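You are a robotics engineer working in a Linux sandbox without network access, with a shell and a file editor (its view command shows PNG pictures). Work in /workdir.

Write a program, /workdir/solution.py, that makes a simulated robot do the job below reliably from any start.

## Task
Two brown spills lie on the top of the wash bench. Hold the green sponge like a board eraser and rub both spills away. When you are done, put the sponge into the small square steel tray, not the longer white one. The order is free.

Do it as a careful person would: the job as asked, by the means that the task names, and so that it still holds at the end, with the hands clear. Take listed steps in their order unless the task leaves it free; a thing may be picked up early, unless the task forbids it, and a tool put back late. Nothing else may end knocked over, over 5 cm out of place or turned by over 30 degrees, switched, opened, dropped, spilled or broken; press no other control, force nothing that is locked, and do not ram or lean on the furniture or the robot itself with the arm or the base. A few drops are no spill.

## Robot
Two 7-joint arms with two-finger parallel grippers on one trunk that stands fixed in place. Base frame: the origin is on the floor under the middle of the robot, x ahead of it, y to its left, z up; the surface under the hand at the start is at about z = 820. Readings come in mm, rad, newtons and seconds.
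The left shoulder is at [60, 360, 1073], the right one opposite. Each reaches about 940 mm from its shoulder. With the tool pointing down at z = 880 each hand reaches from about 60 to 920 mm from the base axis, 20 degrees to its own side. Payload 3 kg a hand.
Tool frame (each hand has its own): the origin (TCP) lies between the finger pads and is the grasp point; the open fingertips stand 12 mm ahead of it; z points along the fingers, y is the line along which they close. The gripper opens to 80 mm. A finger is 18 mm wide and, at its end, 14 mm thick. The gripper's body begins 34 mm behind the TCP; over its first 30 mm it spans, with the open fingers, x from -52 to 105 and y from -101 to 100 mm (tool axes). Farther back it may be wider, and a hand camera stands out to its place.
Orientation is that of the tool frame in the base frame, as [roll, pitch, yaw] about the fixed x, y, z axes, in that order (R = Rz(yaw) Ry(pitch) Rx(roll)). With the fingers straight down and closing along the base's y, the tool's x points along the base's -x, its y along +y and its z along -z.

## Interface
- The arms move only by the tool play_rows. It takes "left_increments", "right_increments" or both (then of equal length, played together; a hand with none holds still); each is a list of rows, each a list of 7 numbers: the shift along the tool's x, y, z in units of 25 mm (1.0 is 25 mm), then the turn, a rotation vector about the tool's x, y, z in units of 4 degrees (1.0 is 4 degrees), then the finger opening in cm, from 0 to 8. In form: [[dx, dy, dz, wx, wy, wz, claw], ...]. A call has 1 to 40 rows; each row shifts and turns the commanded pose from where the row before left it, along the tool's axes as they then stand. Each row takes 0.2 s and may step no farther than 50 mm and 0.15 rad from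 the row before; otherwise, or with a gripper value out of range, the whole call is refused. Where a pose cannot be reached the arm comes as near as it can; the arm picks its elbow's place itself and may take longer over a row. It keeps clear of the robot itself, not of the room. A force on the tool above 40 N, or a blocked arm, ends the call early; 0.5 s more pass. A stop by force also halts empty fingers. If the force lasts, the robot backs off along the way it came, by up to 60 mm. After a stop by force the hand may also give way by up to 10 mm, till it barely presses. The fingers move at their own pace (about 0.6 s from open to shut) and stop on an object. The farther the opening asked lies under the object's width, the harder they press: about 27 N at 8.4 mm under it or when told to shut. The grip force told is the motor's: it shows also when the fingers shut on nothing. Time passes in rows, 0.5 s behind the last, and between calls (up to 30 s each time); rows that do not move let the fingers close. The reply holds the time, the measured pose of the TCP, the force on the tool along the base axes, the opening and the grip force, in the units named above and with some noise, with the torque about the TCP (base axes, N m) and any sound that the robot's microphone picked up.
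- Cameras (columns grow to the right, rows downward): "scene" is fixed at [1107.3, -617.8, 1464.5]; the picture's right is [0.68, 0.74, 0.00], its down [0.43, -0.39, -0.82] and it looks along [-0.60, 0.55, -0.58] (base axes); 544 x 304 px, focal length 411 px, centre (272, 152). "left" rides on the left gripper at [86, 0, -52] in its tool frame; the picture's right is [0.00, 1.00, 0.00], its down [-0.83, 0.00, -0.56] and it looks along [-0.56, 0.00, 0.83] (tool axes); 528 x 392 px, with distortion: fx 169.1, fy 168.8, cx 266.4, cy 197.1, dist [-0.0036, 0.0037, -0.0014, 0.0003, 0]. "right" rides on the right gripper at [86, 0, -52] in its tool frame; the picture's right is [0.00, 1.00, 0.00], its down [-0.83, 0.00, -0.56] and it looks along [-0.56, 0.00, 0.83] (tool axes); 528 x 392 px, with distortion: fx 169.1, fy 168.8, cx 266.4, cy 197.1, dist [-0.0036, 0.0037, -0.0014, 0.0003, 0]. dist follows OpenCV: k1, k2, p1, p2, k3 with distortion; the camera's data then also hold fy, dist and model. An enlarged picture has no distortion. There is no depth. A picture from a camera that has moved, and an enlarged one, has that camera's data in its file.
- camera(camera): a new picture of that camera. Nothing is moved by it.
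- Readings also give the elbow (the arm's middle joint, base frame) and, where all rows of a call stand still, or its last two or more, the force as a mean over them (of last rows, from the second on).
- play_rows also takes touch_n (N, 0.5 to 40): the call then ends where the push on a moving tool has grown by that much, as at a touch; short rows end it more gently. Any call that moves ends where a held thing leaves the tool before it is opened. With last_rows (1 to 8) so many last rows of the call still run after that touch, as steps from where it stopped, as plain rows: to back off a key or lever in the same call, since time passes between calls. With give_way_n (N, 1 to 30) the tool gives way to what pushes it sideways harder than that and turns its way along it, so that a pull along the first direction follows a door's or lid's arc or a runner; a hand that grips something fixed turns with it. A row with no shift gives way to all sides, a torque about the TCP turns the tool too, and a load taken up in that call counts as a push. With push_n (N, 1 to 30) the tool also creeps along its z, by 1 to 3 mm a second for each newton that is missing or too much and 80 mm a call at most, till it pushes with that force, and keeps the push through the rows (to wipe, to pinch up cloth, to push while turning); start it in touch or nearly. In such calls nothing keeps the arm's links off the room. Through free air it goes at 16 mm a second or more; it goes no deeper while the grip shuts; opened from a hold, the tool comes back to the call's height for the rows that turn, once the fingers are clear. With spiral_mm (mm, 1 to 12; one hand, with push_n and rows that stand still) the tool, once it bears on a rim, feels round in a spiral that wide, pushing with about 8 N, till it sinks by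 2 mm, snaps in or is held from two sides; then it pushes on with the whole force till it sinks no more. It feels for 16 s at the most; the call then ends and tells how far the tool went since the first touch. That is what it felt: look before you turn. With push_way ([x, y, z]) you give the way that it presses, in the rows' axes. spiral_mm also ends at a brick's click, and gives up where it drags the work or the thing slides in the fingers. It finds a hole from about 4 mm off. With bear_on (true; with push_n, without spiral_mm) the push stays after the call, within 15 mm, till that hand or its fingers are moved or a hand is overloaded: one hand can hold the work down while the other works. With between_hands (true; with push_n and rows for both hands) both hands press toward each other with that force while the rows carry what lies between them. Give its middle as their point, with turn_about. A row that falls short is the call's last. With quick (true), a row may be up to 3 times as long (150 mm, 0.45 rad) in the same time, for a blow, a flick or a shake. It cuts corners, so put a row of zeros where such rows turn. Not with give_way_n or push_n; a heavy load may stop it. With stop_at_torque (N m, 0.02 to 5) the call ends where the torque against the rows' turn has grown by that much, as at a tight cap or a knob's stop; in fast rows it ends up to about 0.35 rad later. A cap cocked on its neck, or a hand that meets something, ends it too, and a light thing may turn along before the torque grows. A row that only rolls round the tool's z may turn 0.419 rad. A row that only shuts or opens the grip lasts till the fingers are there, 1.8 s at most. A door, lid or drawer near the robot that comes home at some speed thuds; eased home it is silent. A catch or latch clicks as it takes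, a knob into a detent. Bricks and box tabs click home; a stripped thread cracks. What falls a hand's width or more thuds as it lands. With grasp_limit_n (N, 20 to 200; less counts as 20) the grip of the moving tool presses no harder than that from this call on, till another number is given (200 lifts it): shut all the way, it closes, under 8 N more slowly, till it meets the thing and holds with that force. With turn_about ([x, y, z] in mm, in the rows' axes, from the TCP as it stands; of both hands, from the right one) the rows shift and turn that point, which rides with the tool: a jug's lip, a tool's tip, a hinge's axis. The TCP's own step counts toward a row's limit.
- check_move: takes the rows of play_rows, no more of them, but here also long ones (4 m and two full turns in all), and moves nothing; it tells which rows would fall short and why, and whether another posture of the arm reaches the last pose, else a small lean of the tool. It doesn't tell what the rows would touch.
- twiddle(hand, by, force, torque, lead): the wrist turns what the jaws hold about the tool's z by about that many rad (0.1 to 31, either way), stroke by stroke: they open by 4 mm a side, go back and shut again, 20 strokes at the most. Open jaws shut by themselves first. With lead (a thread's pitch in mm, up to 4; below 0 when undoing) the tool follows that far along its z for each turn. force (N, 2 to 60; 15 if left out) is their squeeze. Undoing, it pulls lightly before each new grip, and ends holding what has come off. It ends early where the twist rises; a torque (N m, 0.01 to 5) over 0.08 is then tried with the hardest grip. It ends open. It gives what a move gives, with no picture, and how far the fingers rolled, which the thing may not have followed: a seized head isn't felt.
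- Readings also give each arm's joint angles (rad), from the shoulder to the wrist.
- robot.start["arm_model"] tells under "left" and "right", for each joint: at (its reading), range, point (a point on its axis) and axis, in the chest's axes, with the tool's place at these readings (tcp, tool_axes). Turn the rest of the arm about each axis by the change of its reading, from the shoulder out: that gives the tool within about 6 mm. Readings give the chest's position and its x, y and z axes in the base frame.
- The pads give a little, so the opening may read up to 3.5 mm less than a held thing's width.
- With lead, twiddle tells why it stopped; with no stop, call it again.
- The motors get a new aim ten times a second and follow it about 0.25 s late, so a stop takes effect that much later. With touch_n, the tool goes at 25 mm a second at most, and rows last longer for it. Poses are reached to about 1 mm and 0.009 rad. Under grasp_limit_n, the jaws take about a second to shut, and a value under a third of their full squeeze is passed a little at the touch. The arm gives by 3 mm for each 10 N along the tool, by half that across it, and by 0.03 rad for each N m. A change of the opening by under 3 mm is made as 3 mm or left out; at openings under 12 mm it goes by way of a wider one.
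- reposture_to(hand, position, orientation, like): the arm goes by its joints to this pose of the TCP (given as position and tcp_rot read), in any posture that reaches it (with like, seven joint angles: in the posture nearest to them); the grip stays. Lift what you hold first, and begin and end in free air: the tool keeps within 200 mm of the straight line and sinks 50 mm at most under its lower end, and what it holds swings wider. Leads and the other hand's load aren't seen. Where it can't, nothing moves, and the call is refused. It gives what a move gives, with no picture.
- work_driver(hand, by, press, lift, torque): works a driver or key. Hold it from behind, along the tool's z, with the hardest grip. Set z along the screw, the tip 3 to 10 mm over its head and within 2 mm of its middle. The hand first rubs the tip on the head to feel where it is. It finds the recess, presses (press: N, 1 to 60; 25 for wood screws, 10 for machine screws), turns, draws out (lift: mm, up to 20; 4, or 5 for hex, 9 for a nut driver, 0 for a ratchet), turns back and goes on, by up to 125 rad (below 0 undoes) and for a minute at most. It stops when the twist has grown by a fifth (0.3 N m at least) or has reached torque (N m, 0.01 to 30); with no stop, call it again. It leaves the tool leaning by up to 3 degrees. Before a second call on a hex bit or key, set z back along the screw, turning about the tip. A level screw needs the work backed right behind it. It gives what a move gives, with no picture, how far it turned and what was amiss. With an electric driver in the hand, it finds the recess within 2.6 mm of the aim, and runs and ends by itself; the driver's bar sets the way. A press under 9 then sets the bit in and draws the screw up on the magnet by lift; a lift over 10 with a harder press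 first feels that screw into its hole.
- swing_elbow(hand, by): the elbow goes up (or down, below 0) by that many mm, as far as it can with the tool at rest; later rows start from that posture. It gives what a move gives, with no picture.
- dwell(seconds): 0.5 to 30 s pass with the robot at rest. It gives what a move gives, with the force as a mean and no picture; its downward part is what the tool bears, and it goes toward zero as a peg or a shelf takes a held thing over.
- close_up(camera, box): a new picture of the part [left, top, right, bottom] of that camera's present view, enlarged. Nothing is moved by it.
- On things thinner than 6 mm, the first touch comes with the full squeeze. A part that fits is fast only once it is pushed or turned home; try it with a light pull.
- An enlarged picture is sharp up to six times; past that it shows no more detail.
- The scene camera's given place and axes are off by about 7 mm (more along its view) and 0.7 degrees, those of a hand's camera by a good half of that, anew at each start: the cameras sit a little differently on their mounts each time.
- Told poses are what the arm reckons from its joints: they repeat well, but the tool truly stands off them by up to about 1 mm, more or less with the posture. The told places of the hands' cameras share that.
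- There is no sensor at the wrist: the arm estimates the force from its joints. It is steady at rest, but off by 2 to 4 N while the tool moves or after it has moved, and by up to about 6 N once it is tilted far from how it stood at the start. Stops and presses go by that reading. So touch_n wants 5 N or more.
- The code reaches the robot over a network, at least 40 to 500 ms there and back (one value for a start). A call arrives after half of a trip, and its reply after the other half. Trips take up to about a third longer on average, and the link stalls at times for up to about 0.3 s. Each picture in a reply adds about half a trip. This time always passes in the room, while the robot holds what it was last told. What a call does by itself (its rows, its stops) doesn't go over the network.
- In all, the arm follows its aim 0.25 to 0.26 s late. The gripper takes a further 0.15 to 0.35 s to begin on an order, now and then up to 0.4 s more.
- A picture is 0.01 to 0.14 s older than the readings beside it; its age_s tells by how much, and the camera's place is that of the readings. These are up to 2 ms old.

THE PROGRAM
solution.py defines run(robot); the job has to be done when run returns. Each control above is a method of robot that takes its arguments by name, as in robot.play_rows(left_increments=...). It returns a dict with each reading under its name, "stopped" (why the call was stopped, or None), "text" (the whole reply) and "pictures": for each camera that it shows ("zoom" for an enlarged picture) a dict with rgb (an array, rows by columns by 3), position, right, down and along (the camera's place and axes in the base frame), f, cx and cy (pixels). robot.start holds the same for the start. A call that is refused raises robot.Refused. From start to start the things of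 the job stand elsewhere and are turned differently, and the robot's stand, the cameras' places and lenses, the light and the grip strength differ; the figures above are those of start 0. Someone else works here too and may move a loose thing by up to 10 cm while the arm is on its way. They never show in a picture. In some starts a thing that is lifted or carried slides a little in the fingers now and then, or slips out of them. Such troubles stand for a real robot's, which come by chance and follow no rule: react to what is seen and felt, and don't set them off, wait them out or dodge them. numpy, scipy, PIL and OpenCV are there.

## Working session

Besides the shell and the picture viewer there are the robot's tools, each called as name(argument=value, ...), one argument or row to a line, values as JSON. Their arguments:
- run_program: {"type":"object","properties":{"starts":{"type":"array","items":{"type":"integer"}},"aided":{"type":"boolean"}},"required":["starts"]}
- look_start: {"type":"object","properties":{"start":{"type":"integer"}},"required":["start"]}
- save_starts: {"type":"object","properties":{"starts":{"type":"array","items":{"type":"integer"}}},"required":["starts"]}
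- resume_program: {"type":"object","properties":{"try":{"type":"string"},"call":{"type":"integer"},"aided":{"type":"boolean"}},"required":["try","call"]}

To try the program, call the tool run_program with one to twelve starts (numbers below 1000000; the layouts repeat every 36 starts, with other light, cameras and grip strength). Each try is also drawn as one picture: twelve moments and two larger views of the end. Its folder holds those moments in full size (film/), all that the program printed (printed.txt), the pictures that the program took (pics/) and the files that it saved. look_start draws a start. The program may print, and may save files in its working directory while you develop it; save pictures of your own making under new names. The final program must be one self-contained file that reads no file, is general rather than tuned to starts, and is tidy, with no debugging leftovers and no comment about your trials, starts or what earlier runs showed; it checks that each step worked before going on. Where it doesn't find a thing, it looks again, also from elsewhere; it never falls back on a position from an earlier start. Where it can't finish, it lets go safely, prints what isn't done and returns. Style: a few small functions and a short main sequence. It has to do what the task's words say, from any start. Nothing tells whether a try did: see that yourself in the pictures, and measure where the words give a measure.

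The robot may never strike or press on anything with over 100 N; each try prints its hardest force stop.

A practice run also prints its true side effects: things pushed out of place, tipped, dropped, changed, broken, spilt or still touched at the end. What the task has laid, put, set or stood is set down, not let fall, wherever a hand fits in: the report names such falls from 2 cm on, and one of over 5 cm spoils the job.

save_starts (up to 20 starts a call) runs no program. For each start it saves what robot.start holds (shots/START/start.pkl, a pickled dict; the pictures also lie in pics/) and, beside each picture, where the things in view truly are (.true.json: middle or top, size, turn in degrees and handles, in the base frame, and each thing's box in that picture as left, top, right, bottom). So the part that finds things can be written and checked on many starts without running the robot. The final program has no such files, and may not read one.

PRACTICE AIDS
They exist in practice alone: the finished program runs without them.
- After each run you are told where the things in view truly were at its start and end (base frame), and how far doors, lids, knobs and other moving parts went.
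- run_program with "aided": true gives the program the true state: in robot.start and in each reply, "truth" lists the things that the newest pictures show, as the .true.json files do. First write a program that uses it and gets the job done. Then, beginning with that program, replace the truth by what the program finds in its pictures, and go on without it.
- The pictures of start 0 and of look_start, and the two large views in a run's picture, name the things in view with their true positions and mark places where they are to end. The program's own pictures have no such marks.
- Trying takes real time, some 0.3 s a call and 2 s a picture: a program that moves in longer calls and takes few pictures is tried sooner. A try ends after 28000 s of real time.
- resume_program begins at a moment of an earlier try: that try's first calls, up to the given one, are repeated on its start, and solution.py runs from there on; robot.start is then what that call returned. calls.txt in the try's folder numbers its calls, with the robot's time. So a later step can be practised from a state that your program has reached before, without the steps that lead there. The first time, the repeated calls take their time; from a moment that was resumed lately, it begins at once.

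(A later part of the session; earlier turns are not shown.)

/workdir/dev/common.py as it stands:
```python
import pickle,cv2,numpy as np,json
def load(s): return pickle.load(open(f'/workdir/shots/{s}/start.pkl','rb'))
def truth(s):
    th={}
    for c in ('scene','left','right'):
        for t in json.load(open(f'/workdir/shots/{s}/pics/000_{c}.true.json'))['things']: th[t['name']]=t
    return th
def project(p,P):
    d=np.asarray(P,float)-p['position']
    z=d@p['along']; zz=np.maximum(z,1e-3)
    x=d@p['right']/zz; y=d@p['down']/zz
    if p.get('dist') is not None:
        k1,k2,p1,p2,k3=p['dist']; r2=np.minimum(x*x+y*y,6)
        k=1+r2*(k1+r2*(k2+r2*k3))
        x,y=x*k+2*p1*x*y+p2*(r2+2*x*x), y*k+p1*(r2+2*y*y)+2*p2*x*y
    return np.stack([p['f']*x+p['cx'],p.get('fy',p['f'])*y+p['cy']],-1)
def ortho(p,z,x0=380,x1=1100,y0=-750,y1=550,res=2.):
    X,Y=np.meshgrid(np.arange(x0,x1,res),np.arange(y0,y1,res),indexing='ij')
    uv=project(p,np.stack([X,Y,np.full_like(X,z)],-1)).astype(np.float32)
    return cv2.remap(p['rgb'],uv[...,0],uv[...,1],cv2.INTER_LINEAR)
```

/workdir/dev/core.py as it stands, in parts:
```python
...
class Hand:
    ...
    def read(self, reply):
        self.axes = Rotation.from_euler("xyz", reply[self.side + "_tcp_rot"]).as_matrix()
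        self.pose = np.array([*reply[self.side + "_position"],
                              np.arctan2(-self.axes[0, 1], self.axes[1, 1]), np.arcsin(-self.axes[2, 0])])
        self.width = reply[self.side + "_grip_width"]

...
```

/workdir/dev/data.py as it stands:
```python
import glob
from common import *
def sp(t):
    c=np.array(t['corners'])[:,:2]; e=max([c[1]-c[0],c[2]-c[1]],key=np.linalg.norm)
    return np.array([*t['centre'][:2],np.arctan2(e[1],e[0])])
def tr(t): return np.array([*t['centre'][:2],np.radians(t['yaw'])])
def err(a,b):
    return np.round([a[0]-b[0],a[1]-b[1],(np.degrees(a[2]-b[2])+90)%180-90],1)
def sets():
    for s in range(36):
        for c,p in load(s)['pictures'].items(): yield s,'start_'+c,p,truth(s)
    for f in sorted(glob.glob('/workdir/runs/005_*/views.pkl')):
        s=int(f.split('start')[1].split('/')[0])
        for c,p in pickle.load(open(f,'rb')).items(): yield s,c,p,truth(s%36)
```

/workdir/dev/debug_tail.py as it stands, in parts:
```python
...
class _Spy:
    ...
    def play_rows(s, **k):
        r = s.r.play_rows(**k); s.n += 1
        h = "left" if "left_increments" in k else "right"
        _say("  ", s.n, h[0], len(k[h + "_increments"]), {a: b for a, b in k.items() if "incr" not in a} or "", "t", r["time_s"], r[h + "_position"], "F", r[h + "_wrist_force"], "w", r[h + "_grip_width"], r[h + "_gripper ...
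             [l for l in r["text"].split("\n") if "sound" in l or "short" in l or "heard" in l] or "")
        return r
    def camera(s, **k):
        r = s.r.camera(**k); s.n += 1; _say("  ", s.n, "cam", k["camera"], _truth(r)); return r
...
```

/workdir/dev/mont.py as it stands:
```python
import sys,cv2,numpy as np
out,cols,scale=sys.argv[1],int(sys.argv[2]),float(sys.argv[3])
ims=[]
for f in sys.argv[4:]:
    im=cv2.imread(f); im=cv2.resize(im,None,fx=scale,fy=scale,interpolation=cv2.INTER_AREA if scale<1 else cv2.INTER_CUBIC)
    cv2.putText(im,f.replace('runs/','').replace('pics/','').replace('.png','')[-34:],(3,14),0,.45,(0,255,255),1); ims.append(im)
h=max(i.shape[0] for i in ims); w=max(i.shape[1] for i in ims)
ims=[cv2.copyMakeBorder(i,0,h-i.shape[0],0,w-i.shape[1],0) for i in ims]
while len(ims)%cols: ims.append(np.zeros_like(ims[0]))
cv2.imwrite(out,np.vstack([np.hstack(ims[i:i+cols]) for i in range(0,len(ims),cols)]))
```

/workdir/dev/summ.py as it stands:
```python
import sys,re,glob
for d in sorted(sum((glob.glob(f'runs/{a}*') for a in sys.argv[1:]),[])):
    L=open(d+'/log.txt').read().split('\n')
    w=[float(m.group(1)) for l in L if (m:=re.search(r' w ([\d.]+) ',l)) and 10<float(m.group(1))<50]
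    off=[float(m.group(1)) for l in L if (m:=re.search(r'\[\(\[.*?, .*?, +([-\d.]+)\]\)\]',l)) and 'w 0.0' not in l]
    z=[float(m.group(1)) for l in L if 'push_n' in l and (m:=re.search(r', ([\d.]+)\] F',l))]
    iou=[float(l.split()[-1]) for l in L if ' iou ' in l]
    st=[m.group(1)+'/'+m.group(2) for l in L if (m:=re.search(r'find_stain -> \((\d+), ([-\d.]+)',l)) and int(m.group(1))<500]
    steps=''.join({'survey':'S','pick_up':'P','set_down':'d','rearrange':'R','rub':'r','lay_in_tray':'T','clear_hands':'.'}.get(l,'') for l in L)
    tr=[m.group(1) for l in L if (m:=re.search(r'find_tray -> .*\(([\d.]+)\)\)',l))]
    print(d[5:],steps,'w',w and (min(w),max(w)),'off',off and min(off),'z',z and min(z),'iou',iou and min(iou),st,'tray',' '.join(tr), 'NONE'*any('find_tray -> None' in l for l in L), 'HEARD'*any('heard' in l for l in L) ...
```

```bash
cd /workdir; python3 dev/summ.py 012 | cut -c1-220; cat > dev/pl.py <<'E'
import glob,re
def pics(d):
    """(file, log line, following lines) for each picture of a run"""
    P=sorted((f for f in glob.glob(d+'/pics/*.png') if '000_' not in f))
    L=open(d+'/log.txt').read().split('\n')
    C=[i for i,l in enumerate(L) if ' cam ' in l]
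    out=[]
    for f,i in zip(P,C):
        nxt=[]
        for l in L[i+1:i+5]:
            if re.match(r' +\d+ ',l): break
            nxt.append(l.strip())
        out.append((f,L[i],nxt))
    return out
E
python3 - <<'E'
import sys,os; sys.path.insert(0,'dev')
from pl import *
F=[]
for s in (59,60,63):
    F.append([f for f,l,n in pics(f'runs/012_start{s}') if any('between' in x for x in n)][0])
for s,k in ((64,4),(62,2)):
    for f,l,n in [p for p in pics(f'runs/012_start{s}') if any('iou' in x for x in p[2]) and any('find_tray' in x for x in p[2])][:k]:
        F.append(f); print(f,l,n)
os.system('python3 dev/mont.py dev/m.png 3 1 '+' '.join(F))
E
```

```text
012_start54 SPrrdSPT. w (21.6, 21.8) off -12.0 z 838.7 iou 0.8 ['0/0.025', '0/0.014'] tray 1.05 1.08 1.12 1.6  
012_start55 SPrrdSPT. w (24.1, 26.6) off -10.0 z 836.2 iou 0.76 ['0/0.025', '0/0.016'] tray 1.2 1.26 0.99 1.53  
012_start56 SPrrdSPT. w (21.8, 22.6) off -12.0 z 837.6 iou 0.93 ['0/0.021', '0/0.018'] tray 0.9 0.9 0.85 1.58  
012_start57 SPrrdSPT. w (21.9, 24.6) off -11.0 z 838.1 iou 0.92 ['0/0.026', '0/0.022'] tray 1.18 1.19 1.04 1.6  
012_start58 SPrrdSPT. w (20.7, 21.4) off -12.0 z 840.5 iou 0.91 ['0/0.025', '0/0.026'] tray 0.96 0.95 0.96 1.72  
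012_start59 SPrrdSPSPSPSPSPSPSPSP. w (22.8, 23.6) off -11.0 z 838.5 iou 0.9 ['0/0.027', '0/0.022'] tray 1.18 1.21 1.27 1.29 1.3 1.21 1.38 1.28 1.28  
012_start60 SRSPrrdSPSPSPSPSPSPSPSP. w (22.6, 24.4) off -8.0 z 837.5 iou 0.91 ['0/0.022', '0/0.018'] tray 1.06 1.03 1.05 1.07 1.06 1.09 1.1 1.08 1.1 1.12  
012_start61 SPrrdSPT. w (23.0, 23.5) off -11.0 z 838.7 iou 0.93 ['0/0.022', '0/0.017'] tray 1.06 1.07 0.92 1.64  
012_start62 SPdSPrrdSPT. w (20.8, 21.6) off -11.0 z 838.9 iou 0.82 ['0/0.033', '0/0.02'] tray 1.2 1.13 1.14 0.91 1.08 1.6  
012_start63 SPdSPrrdSPSPSPSPSPSPSPSP. w (23.5, 24.1) off -10.0 z 836.9 iou 0.92 ['0/0.024', '0/0.011'] tray 0.88 0.9 0.96 0.95 0.91 0.93 0.94 0.95 0.89 NONE 
012_start64 SPrrdSPTdSPTdSPTdSPTdSPTdSPTdSPTdSPT.d w (21.1, 22.9) off -13.0 z 838.0 iou 0.89 ['0/0.023', '0/0.017'] tray 0.79 0.77 1.06 1.04 1.09 1.23 1.4 1.05 1.12 1.03 1.13 1.41 1.02 1.04 1.44 1.04 0.99 1.11 0.89 1.4 1
012_start65 SRSPrrdSPT. w (22.4, 22.8) off -8.0 z 836.8 iou 0.9 ['0/0.024', '0/0.018'] tray 1.87 1.8 1.74 1.04 1.64  
runs/012_start64/pics/087_right.png    63 cam right [('S', [546.0, -399.0, 940.0], 960.0), ('T', [536.0, -406.0, 845.0], -87.0)] ['iou 0.92', 'find_tray -> (([ 492., -408.]), 90, (1.06))']
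runs/012_start64/pics/090_right.png    65 cam right [('S', [502.0, -408.0, 940.0], 959.0), ('T', [536.0, -406.0, 845.0], -87.0)] ['iou 0.93', 'find_tray -> (([ 529., -407.]), -87, (1.04))']
runs/012_start64/pics/092_right.png    67 cam right [('S', [539.0, -406.0, 940.0], 959.0), ('T', [536.0, -406.0, 845.0], -87.0)] ['iou 0.93', 'find_tray -> (([ 490., -410.]), -87, (1.09))']
runs/012_start64/pics/094_right.png    69 cam right [('S', [500.0, -408.0, 939.0], 959.0), ('T', [536.0, -406.0, 845.0], -87.0)] ['iou 0.92', 'find_tray -> (([ 531., -407.]), -87, (1.23))', '!! lay_in_tray the steel tray is not where it was seen', 'set_down']
runs/012_start62/pics/110_right.png    82 cam right [('S', [556.0, -564.0, 940.0], 959.0), ('T', [552.0, -573.0, 845.0], -52.0)] ['iou 0.94', 'find_tray -> (([ 550., -570.]), -51, (0.91))']
runs/012_start62/pics/112_right.png    84 cam right [('S', [553.0, -571.0, 940.0], 959.0), ('T', [552.0, -573.0, 845.0], -52.0)] ['iou 0.82', 'find_tray -> (([ 556., -572.]), -51, (1.08))']
```

View /workdir/dev/m.png

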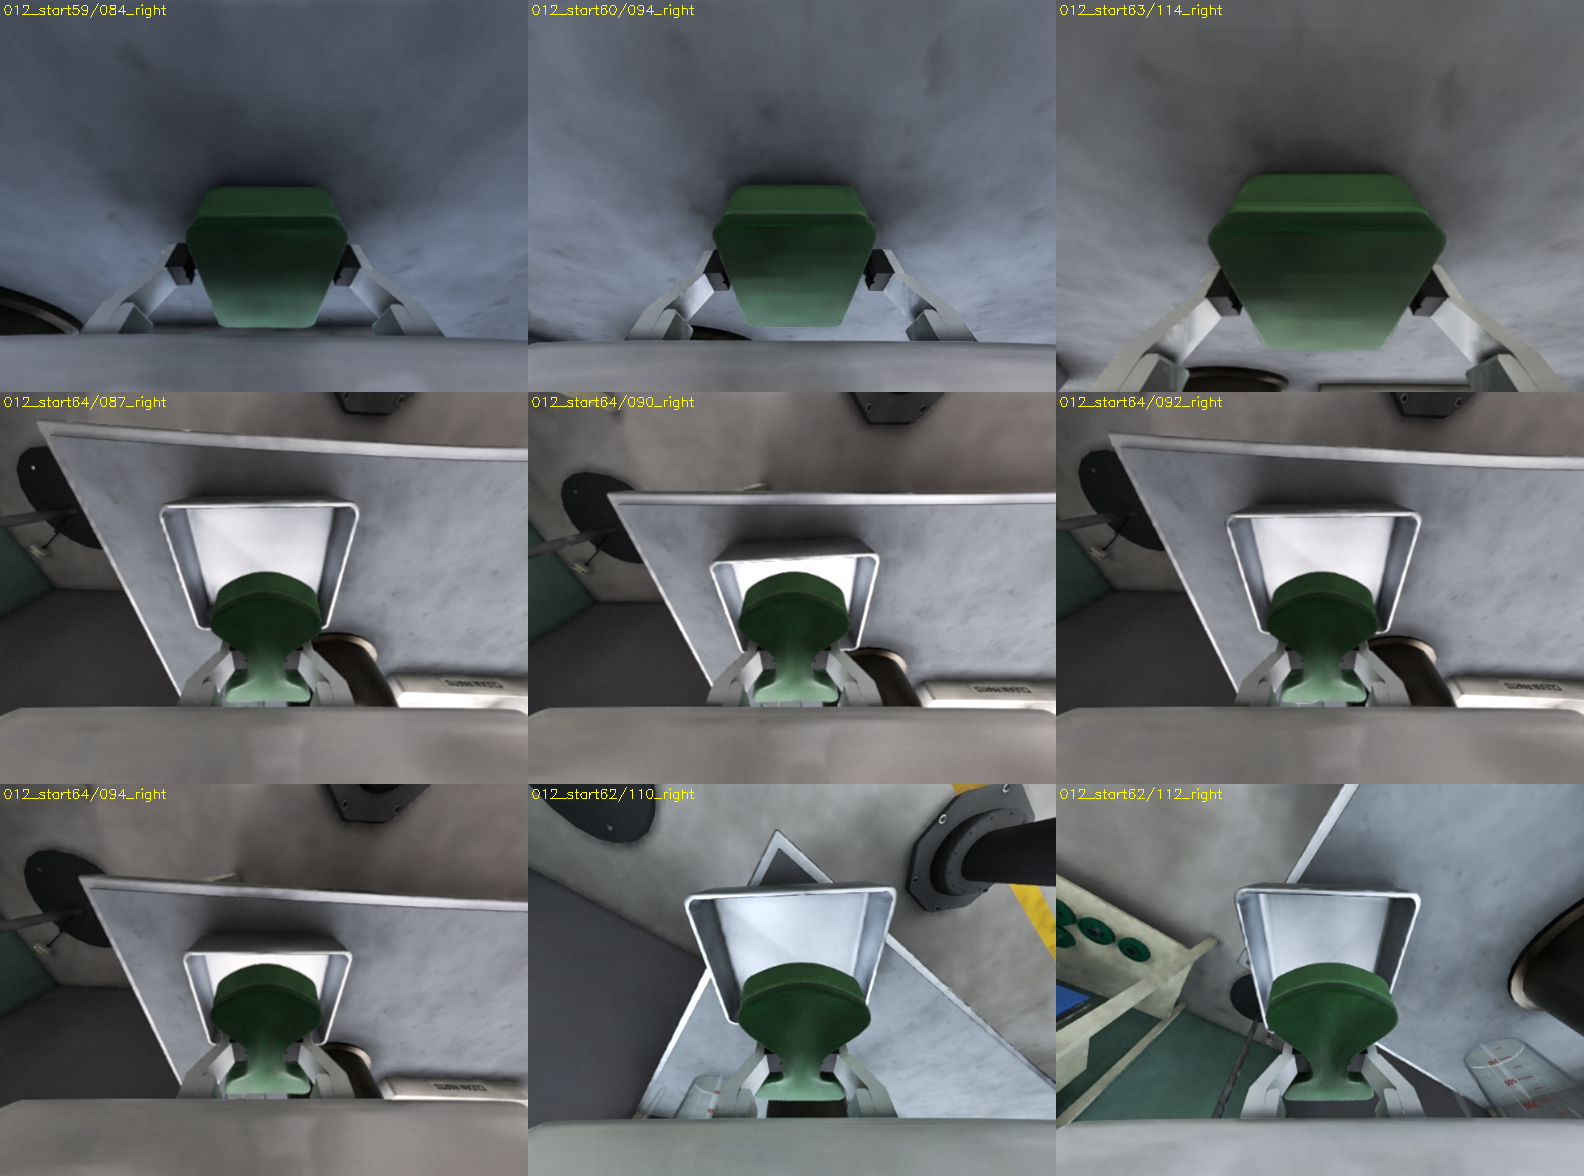

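```bash
cd /workdir; grep -A22 "^lay_in_tray" runs/012_start62/log.txt | cut -c1-170; cat > dev/mkset.py <<'E'
import sys,re,glob,pickle; sys.path.insert(0,'dev')
from pl import *; from rp import *
import data as D
S=[]
for d in sorted(glob.glob('runs/0*_start*')):
    try: P=pics(d)
    except FileNotFoundError: continue
    shift={'left':0,'right':0}; seen={}
    for f,l,n in P:
        side='left' if 'left' in f else 'right'
        m=re.search(r"'T', \[([-\d.]+), ([-\d.]+), ([-\d.]+)\], ([-\d.]+)",l)
        p=rp(f); z=p['position'][2]
        sh=[re.search(r'find_sponge.*\(([-\d.]+)\)\)$',x) for x in n]
        if m and float(m.group(3))>800 and side=='right' and any('find_tray' in x for x in n):
            kind='survey' if z>1150 else 'final' if z>1060 else 'hover'
            seen[kind]=seen.get(kind,0)+1
            if seen[kind]<=(4 if kind=='hover' else 2):
                S.append(dict(f=f,kind=kind,shift=shift[side],t=np.array([float(m.group(1)),float(m.group(2)),np.radians(float(m.group(4)))])))
        if 930<z<960 and sh and sh[0] and int(d[5:8])>=9: shift[side]+=float(sh[0].group(1))
pickle.dump(S,open('dev/trayset.pkl','wb'))
import collections; print(collections.Counter(s['kind'] for s in S), np.round([s['shift'] for s in S if s['kind']=='final']))
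E
python3 dev/mkset.py
```

```text
lay_in_tray
   80 r 25  t 250.1 [550.9, -565.6, 952.3] F [0.8, 0.3, 0.9] w 21.3 21.6 [([ 2.,  2., -9.])]  
   81 r 1  t 251.0 [553.8, -565.5, 950.2] F [-0.8, 0.3, -0.1] w 21.3 22.2 [([ 2.,  2., -9.])]  
   82 cam right [('S', [556.0, -564.0, 940.0], 959.0), ('T', [552.0, -573.0, 845.0], -52.0)]
       iou 0.94
       find_tray -> (([ 550., -570.]), -51, (0.91))
   83 r 16  t 255.3 [550.9, -569.5, 949.4] F [0.9, 1.7, -0.7] w 21.3 21.6 [([ 2., -2., -9.])]  
   84 cam right [('S', [553.0, -571.0, 940.0], 959.0), ('T', [552.0, -573.0, 845.0], -52.0)]
       iou 0.82
       find_tray -> (([ 556., -572.]), -51, (1.08))
   85 r 1  t 256.6 [555.2, -572.1, 950.5] F [-0.5, 1.7, -1.9] w 21.3 21.7 [([  2.,  -2., -10.])]  
   86 r 28 {'touch_n': 6.0} t 262.9 [555.5, -571.8, 848.6] F [-0.5, 1.3, 1.4] w 21.3 22.3 [([ 2., -2., -7.])] stopped in row 28 (right hand): the force on the tool change
   87 r 2  t 264.6 [555.6, -571.8, 848.1] F [-0.5, 1.4, 0.6] w 69.4 0.0   
   88 r 4  t 266.0 [554.8, -571.8, 899.5] F [0.0, 0.8, -1.3] w 69.4 0.1   
   89 r 10  t 268.6 [586.2, -571.1, 1040.6] F [0.8, 0.1, -1.3] w 69.4 0.1   
   90 r 2  t 269.9 [586.3, -571.1, 1040.4] F [0.8, 0.0, -1.4] w 79.4 0.0   
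   91 cam right [('S', [577.0, -566.0, 840.0], 856.0), ('T', [552.0, -573.0, 845.0], -52.0)]
       find_tray -> (([ 552., -568.]), -51, (1.6))
       find_sponge -> (([ 586., -560.]), 126, 32.0, (2.9), (18.7))
       in_tray -> True
clear_hands
   92 r 10  t 273.3 [450.4, -399.7, 1180.8] F [1.6, 1.2, 0.9] w 79.4 0.0   
Counter({'survey': 48, 'hover': 23, 'final': 18}) [ 0.  0.  0.  0.  0.  0.  2.  1.  0.  1.  3. -1. -2.  3. -2.  9. -4.  6.]
```

```bash
cd /workdir; ls runs/012_start62/film; python3 - <<'E'
import sys,os; sys.path.insert(0,'dev')
from pl import *
import cv2,glob
f=pics('runs/012_start62')[-1][0]
a=cv2.imread(f)[20:260,130:400]; a=cv2.resize(a,None,fx=3,fy=3,interpolation=cv2.INTER_CUBIC)
cv2.imwrite('dev/m.png',a)
E
tail -8 runs/012_start62/calls.txt | cut -c1-200
```

```text
00_0s.png
01_19s.png
02_32s.png
03_54s.png
04_76s.png
05_97s.png
06_110s.png
07_131s.png
08_167s.png
09_205s.png
10_232s.png
11_273s.png
85 256.6 s play_rows
86 262.9 s play_rows
87 264.6 s play_rows
88 266.0 s play_rows
89 268.6 s play_rows
90 269.9 s play_rows
91 270.0 s camera
92 273.3 s play_rows
```

View /workdir/dev/m.png

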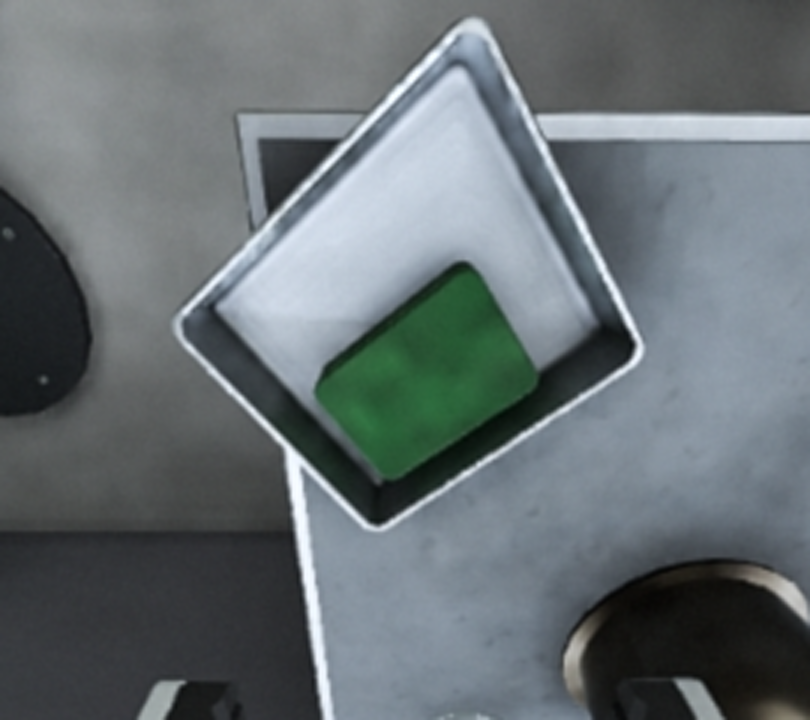

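```bash
cd /workdir; cat > solution.py <<'E'
def run(robot):
    def show(r):
        print(r["time_s"], r["right_position"], r["right_grip_width"], r["right_wrist_force"], [(t["centre"], t.get("top_z")) for t in r.get("truth", []) if t["name"] == "sponge"])
    show(robot.camera(camera="right"))
    show(robot.play_rows(right_increments=[[0,0,0,0,0,0,7.0]]*2))
    show(robot.play_rows(right_increments=[[0,0,-0.52,0,0,0,7.0]]*4))
    show(robot.camera(camera="right"))
    show(robot.play_rows(right_increments=[[0,0,-1,0,0,0,7.0]]*4))
    show(robot.play_rows(right_increments=[[0,0,0,0,0,0,8.0]]*4))
E
```

```text
(no output)
```

resume_program(
  try="012_start62",
  call=86,
  aided=true,
)

```text
start 62: the program crashed; ended at 263 s after 1 calls; force stops 0; side effects: wash sponge is still touched; picture: runs/013_start62/film.png
truly, at the start (base frame, mm): sponge middle [627.0, -377.0, 836.0]; drip tray middle [552.0, -573.0, 845.0], turned -52.0 degrees
truly, at the end (base frame, mm): sponge middle [557.0, -574.0, 842.0]; drip tray middle [552.0, -573.0, 845.0], turned -52.0 degrees; smeared pump casing middle [800.0, -359.0, 904.0], turned 0.0 degrees; measuring jug middle [920.0, -539.0, 892.0], turned -90.0 degrees; ultrasonic bath start button middle [683.0, 470.0, 850.0], slid to -0.0 (shut 0.0, open 5.0); ultrasonic bath lid middle [789.0, 550.0, 1003.0], turned to -0.0 degrees (shut 0.0, open 100.0)
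truly, parts that move: ultrasonic bath lid turns from 0 (shut) to 100 (open) degrees: -0 at the start, -0 to -0 on the way, -0 at the end; ultrasonic bath start button slides from 0 (shut) to 5 (open) mm: -0 at the start, -0 to -0 on the way, -0 at the end
Traceback (most recent call last):
  File "solution.py", line 4, in run
    show(robot.camera(camera="right"))
    ~~~~^^^^^^^^^^^^^^^^^^^^^^^^^^^^^^
  File "solution.py", line 3, in show
    print(r["time_s"], r["right_position"], r["right_grip_width"], r["right_wrist_force"], [(t["centre"], t.get("top_z")) for t in r.get("truth", []) if t["name"] == "sponge"])
          ~^^^^^^^^^^
KeyError: 'time_s'
```

```bash
cd /workdir; sed -i 's/print(r\["time_s"\], r\["right_position"\], r\["right_grip_width"\], r\["right_wrist_force"\]/print(r.get("time_s"), r.get("right_position"), r.get("right_grip_width"), r.get("right_wrist_force")/' solution.py
```

```text
(no output)
```

resume_program(
  try="012_start62",
  call=86,
  aided=true,
)

```text
start 62: the program ran to its end; ended at 269 s after 6 calls; force stops 0; side effects: none; picture: runs/014_start62/film.png
truly, at the start (base frame, mm): sponge middle [627.0, -377.0, 836.0]; drip tray middle [552.0, -573.0, 845.0], turned -52.0 degrees
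truly, at the end (base frame, mm): sponge middle [577.0, -566.0, 840.0]; drip tray middle [552.0, -573.0, 845.0], turned -52.0 degrees; smeared pump casing middle [800.0, -359.0, 904.0], turned 0.0 degrees; measuring jug middle [920.0, -539.0, 892.0], turned -90.0 degrees; ultrasonic bath start button middle [683.0, 470.0, 850.0], slid to -0.0 (shut 0.0, open 5.0); ultrasonic bath lid middle [789.0, 550.0, 1003.0], turned to -0.0 degrees (shut 0.0, open 100.0)
truly, parts that move: ultrasonic bath start button slides from 0 (shut) to 5 (open) mm: -0 at the start, -0 to -0 on the way, -0 at the end; ultrasonic bath lid turns from 0 (shut) to 100 (open) degrees: -0 at the start, -0 to -0 on the way, -0 at the end
None None None None [([557.0, -574.0, 842.0], 858.0)]
264.6 [555.2, -572.1, 847.9] 69.4 [-0.1, 1.3, 0.7] [([560.0, -573.0, 841.0], 857.0)]
266.0 [555.0, -571.4, 899.7] 69.4 [-0.1, 0.8, -1.5] [([577.0, -566.0, 840.0], 856.0)]
None None None None [([577.0, -566.0, 840.0], 856.0)]
267.6 [554.5, -571.5, 1000.1] 69.4 [-1.2, 0.2, -1.2] [([577.0, -566.0, 840.0], 856.0)]
269.3 [554.5, -571.4, 1000.0] 79.4 [-1.2, 0.3, -1.1] [([577.0, -566.0, 840.0], 856.0)]
```

```bash
cd /workdir; cat > solution.py <<'E'
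def run(robot):
    def show(r):
        print(r.get("time_s"), r.get("right_position"), r.get("right_grip_width"), r.get("right_wrist_force"), [(t["centre"], t.get("top_z")) for t in r.get("truth", []) if t["name"] == "sponge"])
    robot.camera(camera="right")
    show(robot.play_rows(right_increments=[[0,0,0,0,0,0,7.0]]*2))
    show(robot.play_rows(right_increments=[[0,0,0,0,0,0,7.0]]*2))
    robot.camera(camera="right")
    for k in range(5): show(robot.play_rows(right_increments=[[0,0,-0.25,0,0,0,7.0]]))
    robot.camera(camera="right")
E
```

```text
(no output)
```

resume_program(
  try="012_start62",
  call=86,
  aided=true,
)

```text
start 62: the program ran to its end; ended at 270 s after 10 calls; force stops 0; side effects: wash sponge is still touched; picture: runs/015_start62/film.png
truly, at the start (base frame, mm): sponge middle [627.0, -377.0, 836.0]; drip tray middle [552.0, -573.0, 845.0], turned -52.0 degrees
truly, at the end (base frame, mm): sponge middle [563.0, -575.0, 854.0]; drip tray middle [552.0, -573.0, 845.0], turned -52.0 degrees; smeared pump casing middle [800.0, -359.0, 904.0], turned 0.0 degrees; measuring jug middle [920.0, -539.0, 892.0], turned -90.0 degrees; ultrasonic bath start button middle [683.0, 470.0, 850.0], slid to -0.0 (shut 0.0, open 5.0); ultrasonic bath lid middle [789.0, 550.0, 1003.0], turned to -0.0 degrees (shut 0.0, open 100.0)
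truly, parts that move: ultrasonic bath start button slides from 0 (shut) to 5 (open) mm: -0 at the start, -0 to -0 on the way, -0 at the end; ultrasonic bath lid turns from 0 (shut) to 100 (open) degrees: -0 at the start, -0 to -0 on the way, -0 at the end
264.6 [555.2, -572.1, 847.9] 69.4 [-0.2, 1.3, 0.7] [([560.0, -573.0, 841.0], 857.0)]
265.6 [555.2, -572.1, 847.9] 69.4 [-0.2, 1.3, 0.6] [([560.0, -573.0, 841.0], 857.0)]
266.7 [555.4, -570.9, 854.8] 69.4 [0.1, -0.2, 0.2] [([560.0, -573.0, 844.0], 863.0)]
267.5 [555.1, -571.6, 859.8] 69.4 [-0.8, 2.4, -2.5] [([560.0, -574.0, 846.0], 868.0)]
268.3 [555.2, -571.3, 866.1] 69.4 [0.1, 0.7, -1.9] [([561.0, -574.0, 849.0], 874.0)]
269.2 [554.9, -571.3, 872.7] 69.4 [-1.4, 0.4, -1.7] [([562.0, -575.0, 851.0], 879.0)]
270.0 [555.2, -571.5, 878.9] 69.4 [-1.4, -0.3, -0.2] [([563.0, -575.0, 854.0], 884.0)]
```

```bash
cd /workdir; python3 dev/mont.py dev/m.png 3 1 $(ls runs/015_start62/pics/*right.png | tail -3)
```

```text
(no output)
```

View /workdir/dev/m.png

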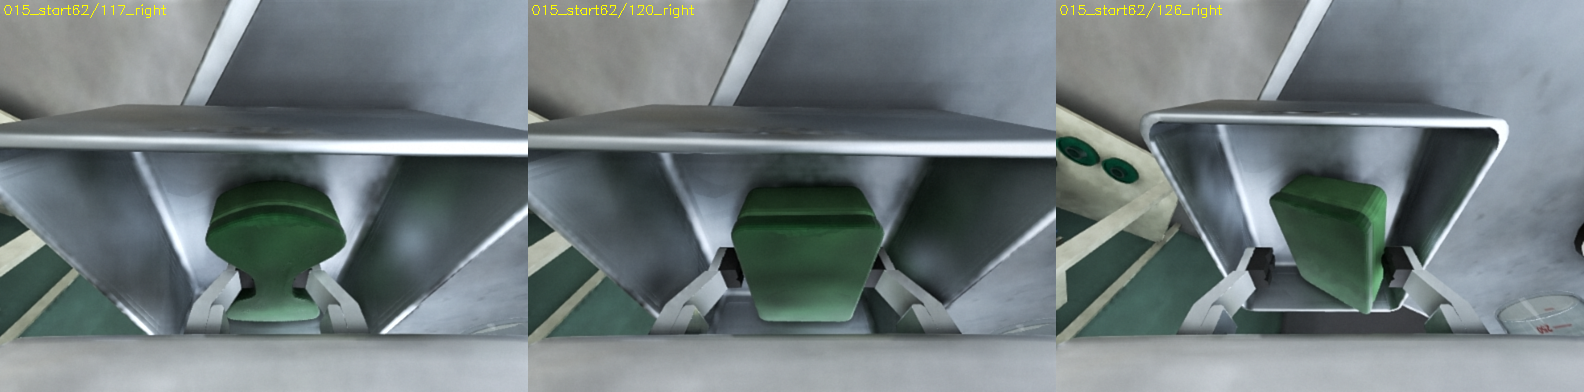

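```bash
cd /workdir; sed -i 's/,7\.0\]/,8.0]/g; s/range(5)/range(3)/; s/-0.25/-0.5/' solution.py; cat solution.py | tail -6
```

```text
    robot.camera(camera="right")
    show(robot.play_rows(right_increments=[[0,0,0,0,0,0,8.0]]*2))
    show(robot.play_rows(right_increments=[[0,0,0,0,0,0,8.0]]*2))
    robot.camera(camera="right")
    for k in range(3): show(robot.play_rows(right_increments=[[0,0,-0.5,0,0,0,8.0]]))
    robot.camera(camera="right")
```

resume_program(
  try="012_start62",
  call=86,
  aided=true,
)

```text
start 62: the program ran to its end; ended at 269 s after 8 calls; force stops 0; side effects: wash sponge is still touched; picture: runs/016_start62/film.png
truly, at the start (base frame, mm): sponge middle [627.0, -377.0, 836.0]; drip tray middle [552.0, -573.0, 845.0], turned -52.0 degrees
truly, at the end (base frame, mm): sponge middle [570.0, -572.0, 856.0]; drip tray middle [554.0, -572.0, 845.0], turned -52.0 degrees; smeared pump casing middle [800.0, -359.0, 904.0], turned 0.0 degrees; measuring jug middle [920.0, -539.0, 892.0], turned -90.0 degrees; ultrasonic bath start button middle [683.0, 470.0, 850.0], slid to -0.0 (shut 0.0, open 5.0); ultrasonic bath lid middle [789.0, 550.0, 1003.0], turned to -0.0 degrees (shut 0.0, open 100.0)
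truly, parts that move: ultrasonic bath start button slides from 0 (shut) to 5 (open) mm: -0 at the start, -0 to -0 on the way, -0 at the end; ultrasonic bath lid turns from 0 (shut) to 100 (open) degrees: -0 at the start, -0 to -0 on the way, -0 at the end
264.8 [555.4, -572.2, 848.0] 79.4 [-0.2, 1.6, 0.8] [([564.0, -570.0, 841.0], 857.0)]
265.8 [555.4, -572.2, 848.1] 79.4 [-0.2, 1.6, 0.9] [([564.0, -570.0, 841.0], 857.0)]
266.8 [555.2, -571.6, 859.8] 79.4 [0.0, 1.5, -0.8] [([564.0, -571.0, 846.0], 868.0)]
267.8 [555.1, -571.7, 873.3] 79.4 [-1.3, 1.1, -2.5] [([566.0, -572.0, 852.0], 880.0)]
268.6 [554.8, -571.7, 885.4] 79.4 [1.2, -0.2, -0.9] [([570.0, -572.0, 856.0], 888.0)]
```

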